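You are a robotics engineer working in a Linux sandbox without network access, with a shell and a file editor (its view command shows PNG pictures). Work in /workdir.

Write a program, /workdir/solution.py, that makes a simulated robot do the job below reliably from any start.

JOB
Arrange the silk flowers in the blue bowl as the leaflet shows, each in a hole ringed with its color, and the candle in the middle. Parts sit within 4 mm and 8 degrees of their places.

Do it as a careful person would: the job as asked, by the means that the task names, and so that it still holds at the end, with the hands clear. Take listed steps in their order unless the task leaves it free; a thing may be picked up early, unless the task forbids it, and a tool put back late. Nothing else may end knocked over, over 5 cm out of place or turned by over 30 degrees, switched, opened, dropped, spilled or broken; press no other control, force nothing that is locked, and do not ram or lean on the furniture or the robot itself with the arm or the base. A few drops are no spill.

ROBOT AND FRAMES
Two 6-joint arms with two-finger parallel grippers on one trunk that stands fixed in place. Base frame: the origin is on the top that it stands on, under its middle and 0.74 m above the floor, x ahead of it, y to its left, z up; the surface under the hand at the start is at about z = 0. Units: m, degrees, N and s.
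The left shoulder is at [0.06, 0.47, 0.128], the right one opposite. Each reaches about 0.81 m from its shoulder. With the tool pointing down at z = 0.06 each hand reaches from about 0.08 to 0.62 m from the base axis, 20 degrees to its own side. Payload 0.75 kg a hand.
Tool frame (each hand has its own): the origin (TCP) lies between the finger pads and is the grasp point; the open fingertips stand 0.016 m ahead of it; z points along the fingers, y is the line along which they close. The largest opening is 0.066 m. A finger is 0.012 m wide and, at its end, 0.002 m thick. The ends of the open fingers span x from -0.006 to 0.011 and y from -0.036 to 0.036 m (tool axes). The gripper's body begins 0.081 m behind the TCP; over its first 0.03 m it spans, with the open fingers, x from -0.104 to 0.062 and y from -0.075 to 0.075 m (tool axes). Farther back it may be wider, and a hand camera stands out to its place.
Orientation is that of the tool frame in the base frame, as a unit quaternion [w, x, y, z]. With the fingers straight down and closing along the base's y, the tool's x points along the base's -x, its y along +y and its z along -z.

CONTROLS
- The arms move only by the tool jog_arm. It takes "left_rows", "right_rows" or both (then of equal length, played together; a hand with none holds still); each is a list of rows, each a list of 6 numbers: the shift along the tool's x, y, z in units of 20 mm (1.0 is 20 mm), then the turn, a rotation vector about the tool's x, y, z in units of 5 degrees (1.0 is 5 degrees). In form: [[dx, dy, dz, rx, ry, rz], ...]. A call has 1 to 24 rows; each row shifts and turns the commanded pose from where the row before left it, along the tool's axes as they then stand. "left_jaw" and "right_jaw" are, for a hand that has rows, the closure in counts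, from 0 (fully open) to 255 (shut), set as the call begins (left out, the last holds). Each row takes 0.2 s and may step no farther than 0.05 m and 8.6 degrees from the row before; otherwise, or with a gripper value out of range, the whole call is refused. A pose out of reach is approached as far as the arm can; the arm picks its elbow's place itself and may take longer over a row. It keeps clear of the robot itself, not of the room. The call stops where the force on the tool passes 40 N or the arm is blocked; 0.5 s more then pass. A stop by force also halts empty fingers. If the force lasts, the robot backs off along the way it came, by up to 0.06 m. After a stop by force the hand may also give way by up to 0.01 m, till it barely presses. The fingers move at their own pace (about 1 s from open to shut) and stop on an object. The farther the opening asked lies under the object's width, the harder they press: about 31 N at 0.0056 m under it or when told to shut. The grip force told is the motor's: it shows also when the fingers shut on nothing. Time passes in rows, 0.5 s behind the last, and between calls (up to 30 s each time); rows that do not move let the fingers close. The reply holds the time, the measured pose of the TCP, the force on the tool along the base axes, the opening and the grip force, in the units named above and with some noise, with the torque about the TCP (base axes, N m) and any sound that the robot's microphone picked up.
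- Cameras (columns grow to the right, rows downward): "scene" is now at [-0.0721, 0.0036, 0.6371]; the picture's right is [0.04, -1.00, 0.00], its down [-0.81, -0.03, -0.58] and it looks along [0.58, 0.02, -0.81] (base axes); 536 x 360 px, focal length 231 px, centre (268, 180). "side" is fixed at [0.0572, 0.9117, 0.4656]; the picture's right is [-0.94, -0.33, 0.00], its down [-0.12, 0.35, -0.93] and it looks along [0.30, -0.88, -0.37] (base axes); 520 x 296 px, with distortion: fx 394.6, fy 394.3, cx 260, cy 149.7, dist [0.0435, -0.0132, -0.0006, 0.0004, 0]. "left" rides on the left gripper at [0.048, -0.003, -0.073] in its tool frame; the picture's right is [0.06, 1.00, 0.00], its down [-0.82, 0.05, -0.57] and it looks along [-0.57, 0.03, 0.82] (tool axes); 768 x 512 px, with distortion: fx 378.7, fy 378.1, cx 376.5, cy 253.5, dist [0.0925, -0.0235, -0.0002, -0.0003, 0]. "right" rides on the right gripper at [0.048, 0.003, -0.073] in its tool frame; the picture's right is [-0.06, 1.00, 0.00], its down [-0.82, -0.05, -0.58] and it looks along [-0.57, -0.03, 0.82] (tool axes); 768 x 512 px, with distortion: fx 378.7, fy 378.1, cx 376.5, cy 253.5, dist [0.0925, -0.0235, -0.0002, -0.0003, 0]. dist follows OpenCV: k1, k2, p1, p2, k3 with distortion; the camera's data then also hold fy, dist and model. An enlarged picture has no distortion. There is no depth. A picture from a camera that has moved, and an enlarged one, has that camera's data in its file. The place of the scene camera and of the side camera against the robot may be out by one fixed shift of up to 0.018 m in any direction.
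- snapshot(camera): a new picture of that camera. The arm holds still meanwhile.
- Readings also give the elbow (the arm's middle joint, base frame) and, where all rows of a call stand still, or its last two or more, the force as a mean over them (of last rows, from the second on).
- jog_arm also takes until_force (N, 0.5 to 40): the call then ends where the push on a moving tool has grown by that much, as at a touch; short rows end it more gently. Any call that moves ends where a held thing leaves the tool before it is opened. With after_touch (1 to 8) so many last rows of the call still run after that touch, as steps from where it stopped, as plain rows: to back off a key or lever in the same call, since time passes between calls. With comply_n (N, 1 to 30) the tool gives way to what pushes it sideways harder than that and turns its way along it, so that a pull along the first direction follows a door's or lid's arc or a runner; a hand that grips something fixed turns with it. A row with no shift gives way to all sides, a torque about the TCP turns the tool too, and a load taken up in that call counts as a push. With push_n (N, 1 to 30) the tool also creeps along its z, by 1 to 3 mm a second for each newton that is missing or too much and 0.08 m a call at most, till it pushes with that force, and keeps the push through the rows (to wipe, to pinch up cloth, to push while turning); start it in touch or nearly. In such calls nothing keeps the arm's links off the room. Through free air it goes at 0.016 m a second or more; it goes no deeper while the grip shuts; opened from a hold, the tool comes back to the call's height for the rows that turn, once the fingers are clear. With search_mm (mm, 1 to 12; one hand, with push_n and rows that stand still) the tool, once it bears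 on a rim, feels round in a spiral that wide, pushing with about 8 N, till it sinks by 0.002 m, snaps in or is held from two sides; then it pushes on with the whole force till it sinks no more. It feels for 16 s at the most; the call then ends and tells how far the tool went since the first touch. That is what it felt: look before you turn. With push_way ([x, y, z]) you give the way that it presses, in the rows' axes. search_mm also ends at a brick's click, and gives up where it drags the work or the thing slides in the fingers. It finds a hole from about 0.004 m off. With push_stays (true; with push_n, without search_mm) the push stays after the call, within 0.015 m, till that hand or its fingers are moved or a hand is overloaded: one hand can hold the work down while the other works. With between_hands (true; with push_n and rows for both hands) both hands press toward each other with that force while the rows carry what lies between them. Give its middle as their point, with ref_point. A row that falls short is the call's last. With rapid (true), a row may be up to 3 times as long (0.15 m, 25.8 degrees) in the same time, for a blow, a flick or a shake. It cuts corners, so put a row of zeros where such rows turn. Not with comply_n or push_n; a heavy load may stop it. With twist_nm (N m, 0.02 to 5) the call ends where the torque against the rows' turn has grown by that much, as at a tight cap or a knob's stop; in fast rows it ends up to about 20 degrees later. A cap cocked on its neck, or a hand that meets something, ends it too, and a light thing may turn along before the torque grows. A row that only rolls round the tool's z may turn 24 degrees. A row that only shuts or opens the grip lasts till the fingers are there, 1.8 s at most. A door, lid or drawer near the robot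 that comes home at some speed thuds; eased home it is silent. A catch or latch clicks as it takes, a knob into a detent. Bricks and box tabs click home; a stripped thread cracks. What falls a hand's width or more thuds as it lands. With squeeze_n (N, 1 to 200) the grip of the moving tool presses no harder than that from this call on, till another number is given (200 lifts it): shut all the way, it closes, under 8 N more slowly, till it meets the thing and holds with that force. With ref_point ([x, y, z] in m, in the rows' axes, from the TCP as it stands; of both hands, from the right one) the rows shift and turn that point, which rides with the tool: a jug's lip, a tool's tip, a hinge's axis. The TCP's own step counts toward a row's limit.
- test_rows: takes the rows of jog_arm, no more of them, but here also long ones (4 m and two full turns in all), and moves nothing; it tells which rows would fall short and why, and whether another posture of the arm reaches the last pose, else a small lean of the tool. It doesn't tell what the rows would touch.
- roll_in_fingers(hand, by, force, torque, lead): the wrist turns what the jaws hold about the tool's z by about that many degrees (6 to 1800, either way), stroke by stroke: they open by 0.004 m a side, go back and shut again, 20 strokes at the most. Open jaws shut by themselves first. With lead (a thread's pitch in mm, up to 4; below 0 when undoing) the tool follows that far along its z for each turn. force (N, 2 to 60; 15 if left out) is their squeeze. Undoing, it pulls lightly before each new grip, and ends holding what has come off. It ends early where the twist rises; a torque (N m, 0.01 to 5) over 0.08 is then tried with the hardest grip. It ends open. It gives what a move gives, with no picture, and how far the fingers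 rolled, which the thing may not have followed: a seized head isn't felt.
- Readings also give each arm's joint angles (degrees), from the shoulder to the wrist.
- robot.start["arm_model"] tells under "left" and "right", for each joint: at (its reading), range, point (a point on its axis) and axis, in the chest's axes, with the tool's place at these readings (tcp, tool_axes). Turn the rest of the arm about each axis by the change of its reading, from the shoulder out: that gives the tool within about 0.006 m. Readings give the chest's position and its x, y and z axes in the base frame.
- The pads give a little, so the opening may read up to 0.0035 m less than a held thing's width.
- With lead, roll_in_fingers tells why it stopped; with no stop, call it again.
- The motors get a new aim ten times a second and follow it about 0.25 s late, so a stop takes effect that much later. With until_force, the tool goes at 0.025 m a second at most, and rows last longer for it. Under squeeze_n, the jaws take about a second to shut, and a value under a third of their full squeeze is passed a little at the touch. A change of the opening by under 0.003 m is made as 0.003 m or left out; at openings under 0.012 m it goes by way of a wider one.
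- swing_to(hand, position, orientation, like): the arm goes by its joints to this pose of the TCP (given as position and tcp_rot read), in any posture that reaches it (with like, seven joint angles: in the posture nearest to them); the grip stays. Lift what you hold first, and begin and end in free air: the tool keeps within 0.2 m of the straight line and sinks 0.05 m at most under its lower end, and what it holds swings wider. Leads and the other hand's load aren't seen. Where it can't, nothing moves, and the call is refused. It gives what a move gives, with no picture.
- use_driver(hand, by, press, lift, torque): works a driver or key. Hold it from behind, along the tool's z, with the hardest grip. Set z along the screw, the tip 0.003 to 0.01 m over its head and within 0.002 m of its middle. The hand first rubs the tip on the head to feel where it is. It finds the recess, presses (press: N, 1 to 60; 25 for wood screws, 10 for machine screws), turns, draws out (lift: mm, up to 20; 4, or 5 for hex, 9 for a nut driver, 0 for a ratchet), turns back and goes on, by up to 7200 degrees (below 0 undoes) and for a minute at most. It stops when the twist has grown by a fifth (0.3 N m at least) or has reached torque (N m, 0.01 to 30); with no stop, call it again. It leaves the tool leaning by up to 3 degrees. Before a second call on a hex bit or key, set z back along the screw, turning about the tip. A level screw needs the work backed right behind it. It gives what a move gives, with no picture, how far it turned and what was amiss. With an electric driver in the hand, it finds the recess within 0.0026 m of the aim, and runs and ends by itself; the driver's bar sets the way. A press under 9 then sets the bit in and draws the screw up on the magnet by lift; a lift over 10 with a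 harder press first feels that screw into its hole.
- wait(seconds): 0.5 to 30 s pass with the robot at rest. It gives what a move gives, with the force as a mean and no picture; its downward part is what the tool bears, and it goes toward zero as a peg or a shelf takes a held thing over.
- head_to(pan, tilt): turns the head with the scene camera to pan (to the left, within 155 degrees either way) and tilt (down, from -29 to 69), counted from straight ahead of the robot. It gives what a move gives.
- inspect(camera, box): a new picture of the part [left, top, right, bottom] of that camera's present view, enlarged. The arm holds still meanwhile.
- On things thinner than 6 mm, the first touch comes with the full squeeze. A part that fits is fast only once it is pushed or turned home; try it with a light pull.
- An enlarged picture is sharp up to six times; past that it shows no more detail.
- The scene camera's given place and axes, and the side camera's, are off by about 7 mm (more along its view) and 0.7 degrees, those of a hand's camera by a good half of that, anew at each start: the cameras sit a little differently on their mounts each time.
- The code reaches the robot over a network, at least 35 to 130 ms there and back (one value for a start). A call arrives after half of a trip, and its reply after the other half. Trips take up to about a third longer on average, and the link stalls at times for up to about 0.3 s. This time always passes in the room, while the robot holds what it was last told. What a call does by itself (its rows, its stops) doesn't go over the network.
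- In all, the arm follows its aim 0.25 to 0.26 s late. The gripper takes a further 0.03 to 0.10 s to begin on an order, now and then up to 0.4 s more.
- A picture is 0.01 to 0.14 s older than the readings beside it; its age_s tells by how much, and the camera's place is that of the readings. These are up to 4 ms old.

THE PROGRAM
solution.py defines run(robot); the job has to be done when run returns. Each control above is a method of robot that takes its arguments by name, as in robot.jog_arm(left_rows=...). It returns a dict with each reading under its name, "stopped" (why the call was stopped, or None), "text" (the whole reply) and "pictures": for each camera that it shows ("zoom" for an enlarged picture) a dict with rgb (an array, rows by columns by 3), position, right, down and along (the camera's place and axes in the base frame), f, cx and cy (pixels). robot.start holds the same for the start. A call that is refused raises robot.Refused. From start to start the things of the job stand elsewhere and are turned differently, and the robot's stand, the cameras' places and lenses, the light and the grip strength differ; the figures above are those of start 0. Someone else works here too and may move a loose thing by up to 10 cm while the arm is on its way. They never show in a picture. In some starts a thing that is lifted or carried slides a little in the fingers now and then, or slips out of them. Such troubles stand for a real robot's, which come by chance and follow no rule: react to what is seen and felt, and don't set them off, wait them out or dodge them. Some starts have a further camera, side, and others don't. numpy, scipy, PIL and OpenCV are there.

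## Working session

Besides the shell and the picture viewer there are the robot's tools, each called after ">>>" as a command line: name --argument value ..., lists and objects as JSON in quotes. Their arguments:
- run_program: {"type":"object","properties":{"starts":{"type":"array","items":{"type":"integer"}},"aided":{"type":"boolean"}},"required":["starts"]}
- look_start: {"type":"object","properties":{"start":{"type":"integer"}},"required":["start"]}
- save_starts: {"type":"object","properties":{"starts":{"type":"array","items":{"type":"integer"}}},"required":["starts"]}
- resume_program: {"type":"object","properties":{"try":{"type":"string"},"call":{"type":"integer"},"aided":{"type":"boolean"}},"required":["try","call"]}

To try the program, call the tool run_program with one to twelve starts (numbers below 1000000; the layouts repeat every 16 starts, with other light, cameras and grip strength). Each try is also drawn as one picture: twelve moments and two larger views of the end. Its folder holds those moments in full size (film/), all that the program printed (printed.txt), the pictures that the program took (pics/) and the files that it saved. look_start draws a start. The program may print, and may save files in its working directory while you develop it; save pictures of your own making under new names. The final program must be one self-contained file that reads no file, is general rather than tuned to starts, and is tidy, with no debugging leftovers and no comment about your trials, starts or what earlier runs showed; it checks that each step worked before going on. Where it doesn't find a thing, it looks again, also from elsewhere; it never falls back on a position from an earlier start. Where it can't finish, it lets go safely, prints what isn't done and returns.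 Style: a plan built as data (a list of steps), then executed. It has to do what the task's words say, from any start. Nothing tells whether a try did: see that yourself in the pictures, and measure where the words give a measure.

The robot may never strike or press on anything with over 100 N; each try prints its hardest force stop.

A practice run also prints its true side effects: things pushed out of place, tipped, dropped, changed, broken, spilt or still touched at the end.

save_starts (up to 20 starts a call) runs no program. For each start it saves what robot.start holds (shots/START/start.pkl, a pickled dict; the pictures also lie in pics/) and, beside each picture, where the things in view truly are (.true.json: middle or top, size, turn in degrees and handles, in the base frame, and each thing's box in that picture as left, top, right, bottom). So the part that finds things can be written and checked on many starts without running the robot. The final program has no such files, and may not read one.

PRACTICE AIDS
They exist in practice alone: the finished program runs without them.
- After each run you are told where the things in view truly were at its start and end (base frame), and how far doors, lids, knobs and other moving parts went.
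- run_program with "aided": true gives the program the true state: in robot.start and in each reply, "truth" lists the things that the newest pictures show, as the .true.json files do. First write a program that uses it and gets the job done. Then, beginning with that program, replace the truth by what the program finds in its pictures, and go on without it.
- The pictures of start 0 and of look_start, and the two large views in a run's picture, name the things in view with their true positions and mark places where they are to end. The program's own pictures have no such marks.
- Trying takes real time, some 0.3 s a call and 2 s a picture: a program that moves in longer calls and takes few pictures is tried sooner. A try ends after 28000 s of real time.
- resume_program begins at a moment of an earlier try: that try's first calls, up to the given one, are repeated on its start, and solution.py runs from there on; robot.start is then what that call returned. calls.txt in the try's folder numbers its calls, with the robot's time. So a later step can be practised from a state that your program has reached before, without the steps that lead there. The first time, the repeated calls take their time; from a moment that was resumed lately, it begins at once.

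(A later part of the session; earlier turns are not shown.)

```bash
cd /workdir/dev; cat s3_find.py
```

```text
# ---------------------------------------------------------------- finding things in the pictures

def contrast(view, colour, inside, outside, either=False):
    """Evidence for edges of a coloured thing, and the most that it could be in this view.

    Each edge has some points that should show the colour and some that should not (or either of which should not).
    """
    values, seen = view.colour(colour, np.stack(np.broadcast_arrays(*inside, *outside)))
    clear = 1 - (np.min if either else np.max)(values[len(inside):], 0)
    return np.sum(seen.all(0) * (values[:len(inside)].mean(0) - 0.35) * clear, -1), 0.65 * seen.all(0).sum(-1)


def climb(score, spread, rounds=12, count=140):
    """The small change, of about that spread, with the best score (cross-entropy search)."""
    best, scatter = np.zeros(len(spread)), np.diag(spread)
    for _ in range(rounds):
        trials = best + RNG.normal(size=(count, len(spread))) @ scatter.T
        trials[0] = best
        elite = trials[np.argsort(score(trials))[-count // 8:]]
        scatter = np.linalg.cholesky(0.7 * (elite - best).T @ (elite - best) / len(elite) + 0.2 * scatter @ scatter.T)
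        best = elite.mean(0)
    return best


@dataclass
class Outline:
    """Edge of a thing that stands on the table: points on it, and the ways out of the thing from there."""
    colour: str
    edge: np.ndarray
    outward: np.ndarray
    solid_below: bool = True

    def evidence(self, views, frames, margin):
        inside, outside = (apply(frames, self.edge + self.outward * m) for m in (-margin, margin))
        outside = [outside, outside * (1, 1, 0)] if self.solid_below else [outside]
        return np.sum([contrast(view, self.colour, [inside], outside, either=True) for view in views], 0)

    def refine(self, views, frame):
        """The frame that fits best near the given one, and how well it fits (0 to 1)."""
        def frames(x):
            return frame @ pose(rot_z(x[..., 2]), x * (1, 1, 0))

        def score(x):
            return sum(self.evidence(views, frames(x), m)[0] for m in (0.003, 0.007)) - 0.1 * norm(x / spread) ** 2

        spread = np.array([0.006, 0.006, 0.05])
        frame = frames(climb(score, spread, 8))
        found, most = self.evidence(views, frame, 0.007)
        return frame, found / max(most, 0.4 * len(self.edge))

    def search(self, view, turns, taken=()):
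        """The best fit on the whole table, away from the solids that are taken."""
        x, y = grid(*[np.arange(low, high, 0.008) for low, high in zip(TABLE_LOW, TABLE_HIGH)])
        places = np.stack([x, y, 0 * x], -1)
        middles = places + UP * self.edge[:, 2].min()
        places = places[(view.colour(self.colour, middles + 0.005 * UP)[0] > 0.3) & (gaps(middles, taken) > 0.025)]
        if not len(places):
            return pose(), 0.0
        frames = pose(rot_z(np.radians(turns))[:, None], places).reshape(-1, 4, 4)
        scores = np.concatenate([self.evidence([view], part, 0.011)[0] for part in np.array_split(frames, len(turns))])
        return self.refine([view], frames[scores.argmax()])


def round_outline(colour, radius, height, solid_below):
    outward = direction(np.arange(24) * np.pi / 12)
    return Outline(colour, outward * radius + UP * height, outward, solid_below)


def holder_outline(length):
    sides = [((x * length, y * HOLDER_WIDTH / 2), (0, y)) for x in np.linspace(-0.45, 0.45, round(length / 0.02)) for y in (-1, 1)]
    ends = [((x * length / 2, y), (x, 0)) for y in np.linspace(-0.018, 0.018, 5) for x in (-1, 1)]
    return Outline("pine", *[np.c_[part, np.full(len(part), z)] for part, z in zip(zip(*sides + ends), (HOLDER_HEIGHT, 0))])


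def leaflet_outline():
    lower = [((0, y * LEAFLET_WIDTH, 0), (0, 0, -1)) for y in np.linspace(-0.47, 0.47, 20)]
    sides = [((0, y * LEAFLET_WIDTH / 2, z), (0, y, 0)) for z in np.linspace(0.01, 0.08, 5) for y in (-1, 1)]
    return Outline("white", *[np.array(part) @ rot_y(LEAFLET_LEAN).T for part in zip(*lower + sides)], False)


BOWL_OUTLINE = round_outline("blue", 0.063, BOWL_HEIGHT, False)
COLLAR_OUTLINE = round_outline("green", 0.078, BOWL_HEIGHT, False)
FROG_OUTLINE = round_outline("green", FROG_RADIUS, FROG_HEIGHT, True)
HOLDER_OUTLINES = {length: holder_outline(length) for length in HOLDER_LENGTHS}
LEAFLET_OUTLINE = leaflet_outline()
RECESS_RADIUS = 0.0563    # where the dark wall of the bowl's recess meets its light chamfer


def light_steps(views, light, dark):
    """Evidence that the first points are lighter than the second, summed over the views."""
    total = 0
    for view in views:
        values, seen = view.colour("light", np.stack([light, dark]))
        total = total + seen.all(0) * np.clip((values[0] - values[1]) / 0.3, -0.5, 1)
    return total


def holder_holes(holder):
    """Where the holes are, in the holder's frame."""
    xs = np.arange(HOLDER_PITCH / 2 - holder.half[0], holder.half[0], HOLDER_PITCH)
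    return np.outer(xs, (1, 0, 0)) + UP * HOLDER_HEIGHT / 2


def refine_holder(views, holder):
    """The holder as its light top and the dark holes in it fit the views best."""
    outline, holes = HOLDER_OUTLINES[2 * holder.half[0]], holder_holes(holder)
    inward = np.tile(-circle(0, 1), (len(holes), 1))
    edge = np.vstack([outline.edge - UP * HOLDER_HEIGHT / 2, np.repeat(holes, 8, 0) - 0.004 * inward])
    outward, spread = np.vstack([outline.outward, inward]), np.array([0.005, 0.005, 0.002, 0.03])

    def frames(x):
        return levelled(holder.frame, HOLDER_HEIGHT / 2) @ pose(rot_z(x[..., 3]), x[..., :3])

    def score(x):
        steps = [light_steps(views, *[apply(frames(x), edge + outward * m) for m in (-margin, margin)]) for margin in (0.0015, 0.004)]
        return np.sum(steps, (0, -1)) - 0.5 * norm(x / spread) ** 2

    rough = np.stack(grid(*[np.linspace(-0.012, 0.012, 9)] * 2, [0], np.linspace(-0.06, 0.06, 5)), -1)
    best = rough[score(rough).argmax()]
    return Box(frames(best + climb(lambda x: score(best + x), spread / 2, 8)), 2 * holder.half)


def find_holders(view, taken, known):
    """The holders that show clearly, and those of the known ones that still show in part."""
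    holders = []
    while True:
        fits = [(*outline.search(view, np.arange(0, 180, 7.5), taken + holders), length) for length, outline in HOLDER_OUTLINES.items()]
        frame, fit, length = max(fits, key=lambda f: f[1] * f[2] ** 0.3)
        if fit < 0.65:
            break
        holders.append(Box(frame @ shift(z=HOLDER_HEIGHT / 2), (length, HOLDER_WIDTH, HOLDER_HEIGHT)))
    return holders + [old for old in known if gaps(old.middle, holders) > 0.02
                      and HOLDER_OUTLINES[2 * old.half[0]].refine([view], levelled(old.frame, 0))[1] > 0.3]


def fit_recess(views, bowl):
    """Middle of the edge of the bowl's recess, and how clearly the edge shows (0 to 1)."""
    outward, middle = direction(np.arange(60) * np.pi / 30), np.r_[bowl, BOWL_HEIGHT]

    def score(x, margin):
        points = (middle + x)[..., None, None, :] + outward[:, None] * (RECESS_RADIUS + np.array([[-margin], [margin]]))
        lights = np.array([view.sample(view.tones[2], points)[0] for view in views])
        return np.clip((lights[..., 1] - lights[..., 0]) / 0.3, -0.5, 1).mean((0, -1))

    rough = np.stack(grid(*[np.arange(-0.014, 0.015, 0.002)] * 2, (-0.006, -0.003, 0, 0.003, 0.006)), -1)
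    middle = middle + rough[score(rough, 0.0017).argmax()]
    middle = middle + climb(lambda x: score(x, 0.0007) + score(x, 0.0014), (0.001, 0.001, 0.002))
    return middle, score(np.zeros(3), 0.0014)


def stick_evidence(views, kind, tips, axes):
    """Evidence for parts of that kind at those places: [stem, lower end, head] by [found, most]."""
    stations = np.linspace(0.005, kind.bare, 20)[:, None]
    radius = np.interp(stations, (0, kind.length), (kind.stem_radius, min(kind.stem_radius, kind.head_radius)))
    margin = np.tile([[0.0014], [0.003]], (10, 1))
    ring_x, ring_y = direction(np.arange(16) * np.pi / 8).T[:2, :, None]
    tips, axes, total = tips[..., None, :], axes[..., None, :], 0
    for view in views:
        sight = unit(tips + axes * kind.head / 2 - view.eye)
        across = unit(np.cross(axes, sight))
        along = np.cross(sight, across)
        sine = np.sum(axes * along, -1, keepdims=True)
        cosine = np.sqrt(np.maximum(1 - sine ** 2, 0))
        stem = [[tips + axes * stations + across * side * (radius + m) for side in (-1, 1)] for m in (-margin, margin)]
        end = tips + across * np.linspace(-0.4, 0.4, 6)[:, None] * kind.stem_radius - along * 0.8 * kind.stem_radius * cosine
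        if kind is CANDLE:
            head = [[tips + axes * (kind.length + m) + across * ring_x[:6] * 0.001] for m in (-0.008, 0.004)]
        else:
            rim = across * ring_x * kind.head_radius + along * ring_y * np.hypot(kind.head_half * sine, kind.head_radius * cosine)
            head = [[tips + axes * kind.head + rim * scale] for scale in (0.7, 1.3)]
        total = total + np.array([contrast(view, kind.stem_colour, *stem),
                                  contrast(view, kind.stem_colour, [end + along * margin[:6]], [end - along * margin[:6]]),
                                  contrast(view, kind.head_colour, *head)])
    return total


def resting_score(kind, tips, axes):
    """Favours a part that lies on the table over one that is propped up, and bars one that goes through it."""
    low_end, high_end = tips[..., 2] - kind.stem_radius, tips[..., 2] + axes[..., 2] * kind.head - kind.head_radius
    sunk = np.maximum(-0.006 - np.minimum(low_end, high_end), 0)
    return sum(2.5 / (1 + (end / 0.006) ** 2) for end in (low_end, high_end)) - 2000 * sunk


def grounded(stick):
    """The part with the ends that seem to hover just over the table brought most of the way down."""
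    kind, ends = stick.kind, np.array([stick.tip, stick.head])
    over = ends[:, 2] - kind.stem_radius - (0, kind.head * np.sin(np.radians(kind.lying_slope)) - 0.001)
    if over[1] > 0.013:
        return stick
    ends[:, 2] -= 0.75 * over * (over > 0) * (over < 0.013)
    axis = unit(ends[1] - ends[0])
    return replace(stick, tip=ends[1] - axis * kind.head, axis=axis)


def refine_stick(views, stick, prior=resting_score, spread=0.004):
    """The part as it fits the views best, near where it is thought to be."""
    kind, frame = stick.kind, stick.frame()

    def place(x):
        tips = stick.tip + x[..., :3] @ frame[:3, :3].T
        return tips, unit(stick.head + x[..., [3, 4, 2]] @ frame[:3, :3].T - tips)

    def score(x):
        return stick_evidence(views, kind, *place(x))[:, 0].sum(0) + prior(kind, *place(x))

    best = climb(score, np.full(5, spread))
    found, most = stick_evidence(views, kind, *place(best)).T
    return Stick(kind, *place(best), score(best), found / np.maximum(most, (8, 2, 4)))


def fit_held(views, held, at, pad):
    """The part that was gripped at that length by the pad. It may since have swung and slid in the fingers."""
    def in_fingers(_, tips, axes):
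        offset = tips + axes * at - pad
        slide = np.sum(offset * axes, -1)
        return -norm((offset - axes * slide[..., None]) / (0.006, 0.0015, 0.006)) ** 2 - np.log1p((slide / 0.005) ** 2)

    def likeliest(tips, axes):
        best = np.argmax(stick_evidence(views, held.kind, tips, axes)[:, 0].sum(0) + in_fingers(None, tips, axes))
        return Stick(held.kind, tips[best], axes[best])

    swing, tilt, x, z = grid(np.radians(np.arange(-60, 61, 1.5)), np.radians(np.arange(-9, 10, 1.5)), *[(-0.005, 0, 0.005)] * 2)
    axes = unit((rot_y(swing) @ (held.axis + np.outer(tilt, (0, 1, 0)))[..., None])[..., 0])
    swung = likeliest(pad + np.stack([x, 0 * x, z], -1) - axes * at, axes)
    tips = swung.at(np.arange(-0.03, 0.03, 0.001))
    return refine_stick(views, likeliest(tips, swung.axis + 0 * tips), in_fingers, 0.003)


def head_shows(view, stick):
    """Whether the part's head shows where it should; None if this view can't tell."""
    kind = stick.kind
    points = stick.at(np.linspace(0.07, 0.17, 8)) if kind is CANDLE else corners(stick.head, 0.35 * kind.head_radius)
    values, seen = view.colour(kind.head_colour, points + unit(view.eye - points) * 0.032)
    log('    shows', view.camera.name, kind.name, values.mean().round(2), seen.mean(), angle_between(view.eye - stick.head, stick.axis).round())  #DEV
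    if seen.mean() < 0.7:
        return None
    if values[seen].mean() > (0.4 if kind is CANDLE else 0.3):
        return True
    into_dark_cup = kind is TULIP and angle_between(view.eye - stick.head, stick.axis) < 40
    return None if into_dark_cup else False


def views_of(views, points, share=0.3):
    return [view for view in views if view.colour("green", np.asarray(points))[1].mean() >= share]


def head_spots(views, kind, solids, low, high):
    """Points at which the views agree on a spot of the head's colour, the clearest first."""
    levels = np.r_[kind.head_radius, np.arange(0.034, 0.06 if kind is CANDLE else 0.17, 0.012)]
    points = np.stack(np.meshgrid(*[np.arange(a, b, 0.007) for a, b in zip(low, high)], levels, indexing="ij"), -1)
    votes = 0.1 * (levels == levels[0]) - 2 * points[..., 2]
    for view in views:
        values, seen = view.colour(kind.head_colour, points, 0.4 * kind.head_radius)
        votes += seen * (values - 0.15)
    peaks = (votes == maximum_filter(votes, 5)) & (votes > 0.2)
    spots = points[peaks][np.argsort(-votes[peaks])]
    return spots[gaps(spots, solids) > 0.003]


def sticks_through(views, kind, spot):
    """The likeliest one or two places of a part whose head (of the candle: any piece) is at the spot."""
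    bearing, rise, at = grid(np.radians(np.arange(0, 360, 4)), np.radians(np.r_[kind.lying_slope, np.arange(-86, 91, 8)]),
                             np.linspace(0.01, 0.18, 12) if kind is CANDLE else [kind.head])
    axes = direction(bearing, rise)
    tips = spot - axes * at[:, None]
    keep = (tips[:, 2] > -0.008) & (tips[:, 2] + axes[:, 2] * kind.head > -0.004)
    tips, axes = tips[keep], axes[keep]
    points = tips[:, None] + axes[:, None] * np.linspace(0.004, kind.length if kind is CANDLE else kind.head - 0.03, 10)[:, None]
    scores = 0.3 * resting_score(kind, tips, axes).clip(0)
    for view in views:
        values, seen = view.colour(kind.stem_colour, points, 0.003)
        scores += np.sum(seen * (np.minimum(values, 0.4) - 0.12), -1)
    first = scores.argmax()
    second = np.where(angle_between(axes, axes[first]) > 25, scores, -np.inf).argmax()
    return [Stick(kind, tips[n], axes[n]) for n in (first, second) if n == first or scores[n] > 0.6 * scores[first]]


def standing_guess(views, kind, holders):
    """The likeliest place of a part that stands in one of the holders."""
    tips = np.vstack([apply(h.frame, np.stack(grid(np.arange(-h.half[0], h.half[0], 0.003), (-0.006, 0, 0.006), (0,)), -1))
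                      for h in holders]) * (1, 1, 0) + 0.007 * UP
    return Stick(kind, tips[stick_evidence(views, kind, tips, UP + 0 * tips)[:, 0].sum(0).argmax()], UP)


def standing_score(kind, tips, axes):
    """Favours a part that stands upright in a holder."""
    return 5 - 0.05 * angle_between(axes, UP) ** 2 - ((tips[..., 2] - 0.007) / 0.003) ** 2


def supported(stick, solids):
    """Whether the part touches something, and has something not far under its heavy end."""
    balls = stick.balls()
    free = np.minimum(balls[:, 2], gaps(balls[:, :3], solids)) - balls[:, 3]
    return free.min() < 0.012 and free[-5:].min() < 0.025


def convincing(stick, standing):
    """Whether the part fits the pictures well enough. A head that shows clearly makes up for a hidden stem."""
    stem, _, head = stick.fit
    if stick.kind is CANDLE:
        return head > 0.2 and stem > (0.2 if standing else 0.6)
    if standing:
        return head > 0.85 and stick.score > 12
    return (head > 0.2 and stem > 0.28 and stick.score > 22) or (head > 0.8 and stick.score > 30)


def distinct(sticks):
    """The parts, the surest first, without those that only repeat a surer one."""
    kept = []
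    for stick in sorted(sticks, key=lambda s: -s.score):
        if all(norm(stick.head - other.head) > 0.025 and norm(stick.tip - other.tip) > 0.008 for other in kept):
            kept.append(stick)
    return kept


def find_sticks(views, kind, table, count, hints, low=TABLE_LOW, high=TABLE_HIGH):
    """Up to so many loose parts of that kind between the corners low and high, the surest first."""
    solids, found = table.built_solids() + ROBOT_SOLIDS, []

    def consider(guess, standing=False):
        near = views_of(views, guess.at(np.linspace(0, kind.length, 10)), 0.1)
        if not near:
            return
        stick = refine_stick(near, guess, standing_score if standing else resting_score)
        if (convincing(stick, standing) and (standing or supported(stick, solids))
                and all(norm(stick.head - other.head) > 0.028 for other in table.placed())):
            found.append(stick)

    if not count:
        return []
    if table.holders:
        consider(standing_guess(views, kind, table.holders), standing=True)
    for hint in hints:
        if hint.kind is kind:
            consider(hint, standing=angle_between(hint.axis, UP) < 15)
    if not (found and kind is CANDLE):
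        guessed = len(found)
        for rank, spot in enumerate(head_spots(views, kind, solids, low, high)[:20]):
            if rank >= count + 5 and len(distinct(found)) >= count:
                break
            if all(norm(spot - other.head) > 0.02 for other in found[guessed:]):
                for guess in sticks_through(views, kind, spot):
                    consider(guess)
    return distinct(found)[:count]
```

```bash
cd /workdir/dev; cat s6_job.py
```

```text
# ---------------------------------------------------------------- the steps of the job

TRIES = 10
CUP_WIDTH = 0.0274    # opening that is read when the frog is held by its cup
FROG_BALLS = np.vstack([np.c_[circle(-0.015 * UP, 0.04), np.full(8, 0.02)], (0, 0, -0.012, 0.02)])
DESCENT = np.array([0.03, 0.024, 0.018, 0.011, 0.004, -0.002, -0.007, -0.012, -0.017])    # heights over a resting place
CLOSING_IN = np.array([-0.016, -0.006, 0.0])                                            # along the tool, to a grip
ENTRY = np.array([-0.004, 0.0, 0.004, 0.008, 0.012, 0.017])                             # depths under a hole's mouth
HOMING = np.array([-0.006, -0.002, 0.001, 0.004, 0.007, 0.01, 0.013])                  # depths past its bottom
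AIMS = 0.003 * np.vstack([np.zeros((2, 3)), direction(np.radians([0, 180, 90, 270]))])    # round a hole that is missed


class Job(Planner):
    def __init__(self, robot):
        super().__init__(robot)
        self.put_back = None    # sets down what is held
        self.way_back = None    # the arm that is in a tight place, and the postures that take it out
        self.whim = 0.0         # after a setback, choices are shaken up by this much

    def carry_out(self, step):
        """Tries the step, looking anew after each setback. Tells whether it was done."""
        for attempt in range(TRIES):
            self.whim = 0.15 * min(attempt, 4)
            try:
                log('STEP', step.name, attempt)  #DEV
                if attempt:
                    self.look_again()
                step.action(self, *step.arguments)
                return True
            except (Setback, self.robot.Refused, ValueError, IndexError) as trouble:
                log_trouble(trouble)  #DEV
                print(f"{step.name}: {trouble}")
        return False

    # ------------------------------------------------------------ moves that all parts share

    def leave(self):
        if self.way_back:
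            (arm, postures), self.way_back = self.way_back, None
            arm.send(arm.rows_through(postures, CAREFUL))

    def reach_over(self, arm, tool, opening):
        """Brings the open hand before the pose in which it will close."""
        arm.grip(opening)
        self.travel(arm, arm.backward(tool @ shift(z=-BACK_OFF[-1] - 0.01)))

    def close_on(self, arm, tool, width, name):
        postures = arm.backward(backed(tool, [0.05, 0.028, 0.0]))
        self.way_back = arm, postures[:1]
        arm.approach(*postures, self.obstacles(arm))
        reached, met = arm.advance(tool, tool[:3, 2], CLOSING_IN, firmness=12)
        if not met and norm((arm.tool - tool)[:3, 3]) > 0.0022:
            reached, met = arm.advance(tool, tool[:3, 2], [0.0], firmness=8)
        if met and reached < -0.007:
            raise Setback(f"something keeps the fingers from the {name}")
        if met:
            arm.move(arm.backward(backed(tool, [0.001 - reached])), CREEP)
        log('  at grasp', ((inverse(tool) @ arm.tool)[:3, 3] * 1000).round(1), arm.force)  #DEV
        opening = arm.opening
        stopped = arm.grip(0)
        log('  grip', arm.opening, width)  #DEV
        if stopped or abs(arm.opening - width) > 0.003 + 0.25 * width:
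            arm.grip(opening)
            raise Setback(f"the fingers did not close on the {name}")
        self.way_back = None

    def let_go(self, arm, opening):
        arm.grip(opening)
        arm.load = self.put_back = None
        self.way_back = arm, arm.backward(backed(arm.tool, BACK_OFF[1:]))
        self.leave()

    def lower_and_let_go(self, arm, tool, radius):
        self.travel(arm, arm.backward(shift(z=0.11) @ tool))
        arm.advance(tool, -UP, -np.r_[0.09, 0.07, 0.055, 0.04, DESCENT[:-2]], firmness=12)
        self.let_go(arm, min(FULL_OPENING, 2 * radius + 0.016))

    def clear_hands(self):
        """Sets down what is still held, and parks the open hands."""
        self.leave()
        for arm in self.arms:
            if arm.load is not None:
                arm.send([STILL] * 5)
                if arm.opening > EMPTY:
                    self.put_back()
                arm.load = None
        for arm in self.arms:
            self.park(arm)
            arm.grip(FULL_OPENING)

    def look_again(self):
        self.clear_hands()
        self.look_over()
        if self.table.frog_seated:
            self.review_holes()
        self.survey(4 if self.table.frog_seated else 0, (40, 90))

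    # ------------------------------------------------------------ getting ready

    def get_ready(self):
        for arm in self.arms:
            arm.grip(FULL_OPENING)
            arm.take_bearings()
            arm.move([PARKED], FAST)
        self.look_over()
        self.survey(0)

    def calibrate_first(self):
        self.calibrate_on_frog(6)
        self.look_over()
        self.survey(0)

    def calibrate_again(self):
        self.seat_frog()
        self.calibrate_on_frog(5)
        self.look_over()
        self.survey(4)

    # ------------------------------------------------------------ the frog

    def frog_by_hand(self, arm, guess, reach):
        """The frog as the arm's own camera finds it from where it is."""
        frog, agreeing = fit_frog([sight_rings(self.hand_view(arm), guess, reach, 14)], guess, LOOSE_SPREAD / (1, 1, 7, 5, 5, 1))
        log('  frog by hand', agreeing, ((frog - guess)[:3, 3] * 1000).round(1), angle_between(frog[:3, 2], UP).round(1))  #DEV
        if agreeing < 3:
            raise Setback("the frog is not where it should be")
        return frog

    def find_seat(self, arm):
        """Where the middle of the frog's top belongs."""
        table = self.table
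        if norm(table.frog[:2, 3] - table.bowl) < BOWL_RADIUS:
            return np.r_[table.bowl, SEATED_HEIGHT]
        views = self.two_views(arm, circle(np.r_[table.bowl, BOWL_HEIGHT], 0.06), (0.2, 0.28), (60, 90))
        recess, clarity = fit_recess(views, table.bowl)
        log('  recess', recess, clarity)  #DEV
        if clarity < 0.6:
            raise Setback("the bowl's recess is not to be seen")
        table.bowl = recess[:2]
        return recess + UP * (SEATED_HEIGHT - BOWL_HEIGHT)

    def take_frog(self, arm, grasp):
        """Lifts the frog by its cup, and gives its frame in the tool's."""
        table = self.table
        self.reach_over(arm, table.frog @ grasp, 0.05)
        frog = self.frog_by_hand(arm, table.frog, 0.015)
        self.close_on(arm, frog @ grasp, CUP_WIDTH, "frog")
        held = inverse(arm.tool) @ frog
        table.frog, arm.load = None, np.c_[apply(held, FROG_BALLS[:, :3]), FROG_BALLS[:, 3]]
        self.put_back = lambda: self.lower_and_let_go(arm, self.plan_frog_aside(arm, held), CUP_RADIUS)
        arm.move(arm.backward(shifted(arm.tool, [0.04 * UP, 0.09 * UP])), CAREFUL)
        return held

    def check_bowl(self, arm, held):
        """Makes sure that the bowl is still under the held frog."""
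        bowl = shift(*self.table.bowl)
        view = self.head_view(corners(bowl[:3, 3] + 0.05 * UP, (0.1, 0.1, 0.03)), frog_solids(arm.tool @ held))
        found, most = BOWL_OUTLINE.evidence([view], bowl, 0.009)
        log('  bowl under frog', found, most)  #DEV
        if found < 0.3 * most:
            self.park(arm)
            self.overview = self.head.snapshot(self.robot_blockers(self.head))
            self.find_empty_bowl()
            raise Setback("the bowl has been moved")

    def lower_frog(self, arm, held, seat):
        """Sets the held frog down in the recess. If it lands on the edge, it is tried again the way that the edge pushed it."""
        def postures(*heights):
            return arm.backward(shifted(seat @ inverse(held), np.outer(heights, UP)))

        for _ in range(4):
            for _ in range(4):
                before, held = held, inverse(arm.tool) @ self.frog_by_hand(arm, arm.tool @ held, 0.01)
                if arm.tool[2, 3] < (seat @ inverse(held))[2, 3] + 0.05 and norm((held - before)[:2, 3]) < 0.001:
                    break
                arm.approach(*postures(0.07, 0.036, 0.012), self.obstacles(arm))
            free = arm.force
            reached, met = arm.advance(seat @ inverse(held), -UP, -DESCENT, firmness=16)
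            log('  frog down', ((arm.tool @ held - seat)[:3, 3] * 1000).round(1), met, arm.force - free)  #DEV
            if not met:
                break
            if reached > -0.007:
                return seat
            seat = shift(*0.0015 * unit((arm.force - free) * (1, 1, 0))) @ seat
            arm.move(postures(0.07), CAREFUL)
        raise Setback("the frog does not come to rest in the bowl")

    def seat_frog(self):
        table = self.table
        if table.frog_seated:
            return
        arm, grasp, turn = self.plan_frog()
        seat = pose(rot_z(turn), self.find_seat(arm))
        held = self.take_frog(arm, grasp)
        over = arm.backward(shift(z=0.085) @ seat @ inverse(held))
        self.travel(arm, over)
        self.check_bowl(arm, held)
        self.way_back = arm, [over]
        table.frog = self.lower_frog(arm, held, seat)
        self.let_go(arm, 0.05)
        table.frog = self.frog_by_hand(arm, table.frog, 0.008)
        if not table.frog_seated:
            raise Setback("the frog does not sit flat in the bowl")

    # ------------------------------------------------------------ the flowers and the candle

    def next_errand(self, kind):
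        """Chooses a part, looks at it from near by and plans for it as it is then found."""
        sticks = [stick for stick in self.table.loose if stick.kind is kind]
        if not sticks:
            raise Setback(f"no loose {kind.name} is in sight")
        errand = self.plan_errand(sticks, self.whim)
        for _ in range(3):
            arm = errand.arm
            arm.grip(FULL_OPENING)
            errand = self.plan_errand([self.look_closely(arm, errand.stick)], self.whim, errand)
            if errand.arm is arm:
                break
        return errand

    def carry(self, arm, held, radius):
        arm.load = held.balls()
        self.put_back = lambda: self.lay_down(arm, held, radius)

    def take(self, errand):
        arm, hold, stick, table = errand.arm, errand.hold, errand.stick, self.table
        log('  errand', arm.name, 'lean', hold.lean, 'at', hold.at, 'hole', errand.hole and errand.hole.bearing, stick.head)  #DEV
        others = table.built_solids() + table.loose_solids(without=stick)
        self.reach_over(arm, errand.tool, best_opening(errand.tool, hold.radius, others))
        if self.missing(stick, *self.quick_looks(arm, stick)):
            raise Setback(f"the {stick.kind.name} has been moved")
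        self.close_on(arm, errand.tool, hold.width, stick.kind.name)
        table.loose.remove(stick)
        self.carry(arm, hold.held(), hold.radius)
        arm.move(arm.backward(shifted(errand.tool, way_out(stick, others))), CAREFUL)
        if arm.opening < EMPTY:
            raise Setback(f"the {stick.kind.name} did not stay in the fingers")

    def lay_down(self, arm, held, radius):
        tool = self.plan_lay_down(arm, held, radius)
        self.lower_and_let_go(arm, tool, radius)
        self.table.loose.append(held.moved(tool))

    def push_in(self, arm, held, hole, tool, aim):
        """Tries the part in the hole, aiming that far aside. Tells whether it went home; if not, it is taken out again."""
        mouth = self.table.frog @ hole.frame()
        axis, tool = mouth[:3, 2], shift(*mouth[:3, :3] @ aim) @ tool
        over, near, level, inside = arm.backward(shifted(tool, np.outer([OVER_MOUTH, 0.009, 0.0, -0.01], axis)))
        self.travel(arm, over)
        self.way_back = arm, [over]
        with suppress(Setback):
            arm.approach(over, near, inside, self.obstacles(arm))
            self.way_back = arm, [level, over]
            self.table.tried.add(hole)
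            depth, met = arm.advance(tool, -axis, ENTRY, firmness=12)
            if not met:
                depth, met = arm.advance(tool, -axis, hole.depth + HOMING, firmness=6.5)
            log('  pushed', round(depth * 1000, 1), met, arm.force, arm.opening)  #DEV
            if met and depth > hole.depth - 0.008:
                return True
        log('  NOT IN')  #DEV
        self.leave()
        return False

    def insert(self, errand):
        arm, hold, table, held = errand.arm, errand.hold, self.table, errand.hold.held()
        put = self.plan_put(arm, held, hold.radius, errand.hole)
        for aim in AIMS:
            held = self.measure_held(arm, hold, held, arm.backward(put.tool))
            self.carry(arm, held, hold.radius)
            if not self.track_frog():
                log('  LOST FROG')  #DEV
                self.look_over()
                continue
            hole, put = max(((hole, self.plan_put(arm, held, hold.radius, hole)) for hole in table.empty(held.kind)),
                            key=lambda pair: pair[1].score + 2 * (pair[0] is errand.hole))
            if np.isinf(put.score):
                raise Setback(f"the {held.kind.name} can't go into a hole as it is held")
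            if self.push_in(arm, held, hole, put.tool, aim):
                opening = best_opening(arm.tool, hold.radius, table.solids())
                table.filled.append(hole)
                self.let_go(arm, opening)
                return hole
        raise Setback(f"the {held.kind.name} does not go into its hole")

    def check_seated(self, arm, hole):
        stick = seated(hole, self.table.frog)
        if self.missing(stick, *self.quick_looks(arm, stick), lambda: self.two_views(arm, circle(stick.head, 0.02), (0.2, 0.3), (20, 60))):
            if self.track_frog():
                self.table.filled.remove(hole)
            raise Setback(f"the {hole.kind.name} does not stand in its hole")

    def set_parts(self, kind, count):
        """Sets parts of that kind until so many stand in the frog."""
        moves = 0
        while sum(hole.kind is kind for hole in self.table.filled) < count:
            errand = self.next_errand(kind)
            self.take(errand)
            if errand.hole:
                hole = self.insert(errand)
                log_seated(self, errand.arm, hole)  #DEV
                self.check_seated(errand.arm, hole)
                continue
            self.put_back()
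            moves += 1
            if moves > 3:
                raise Setback(f"the {kind.name} can't be brought to where it can go into a hole")

    def finish(self):
        """Checks all parts, sets again any that has come out, and takes the hands away."""
        for kind in KINDS:
            self.set_parts(kind, sum(hole.kind is kind for hole in HOLES))
        self.clear_hands()
        if not self.track_frog():
            raise Setback("the bowl has been moved")
        self.review_holes()
        self.clear_hands()
        if len(self.table.filled) < len(HOLES):
            raise Setback("a part has come out of its hole")


@dataclass(frozen=True)
class Step:
    name: str
    action: callable
    arguments: tuple = ()


PLAN = [
    Step("look over the table", Job.get_ready),
    Step("calibrate on the frog", Job.calibrate_first),
    Step("put the frog into the bowl", Job.seat_frog),
    Step("calibrate on the frog in the bowl and find the flowers", Job.calibrate_again),
    *[Step(f"set {kind.name} {number}", Job.set_parts, (kind, number)) for kind in (MUM, ROSE, TULIP) for number in (1, 2, 3)],
    Step("set the candle", Job.set_parts, (CANDLE, 1)),
    Step("check the centerpiece and take the hands away", Job.finish),
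]


def run(robot):
    job = Job(robot)
    watch(job)  #DEV
    for number, step in enumerate(PLAN):
        if not job.carry_out(step):
            with suppress(Setback, robot.Refused):
                job.clear_hands()
            print("Not done:", "; ".join(step.name for step in PLAN[number:]))
            return
    print("The centerpiece is done.")
```

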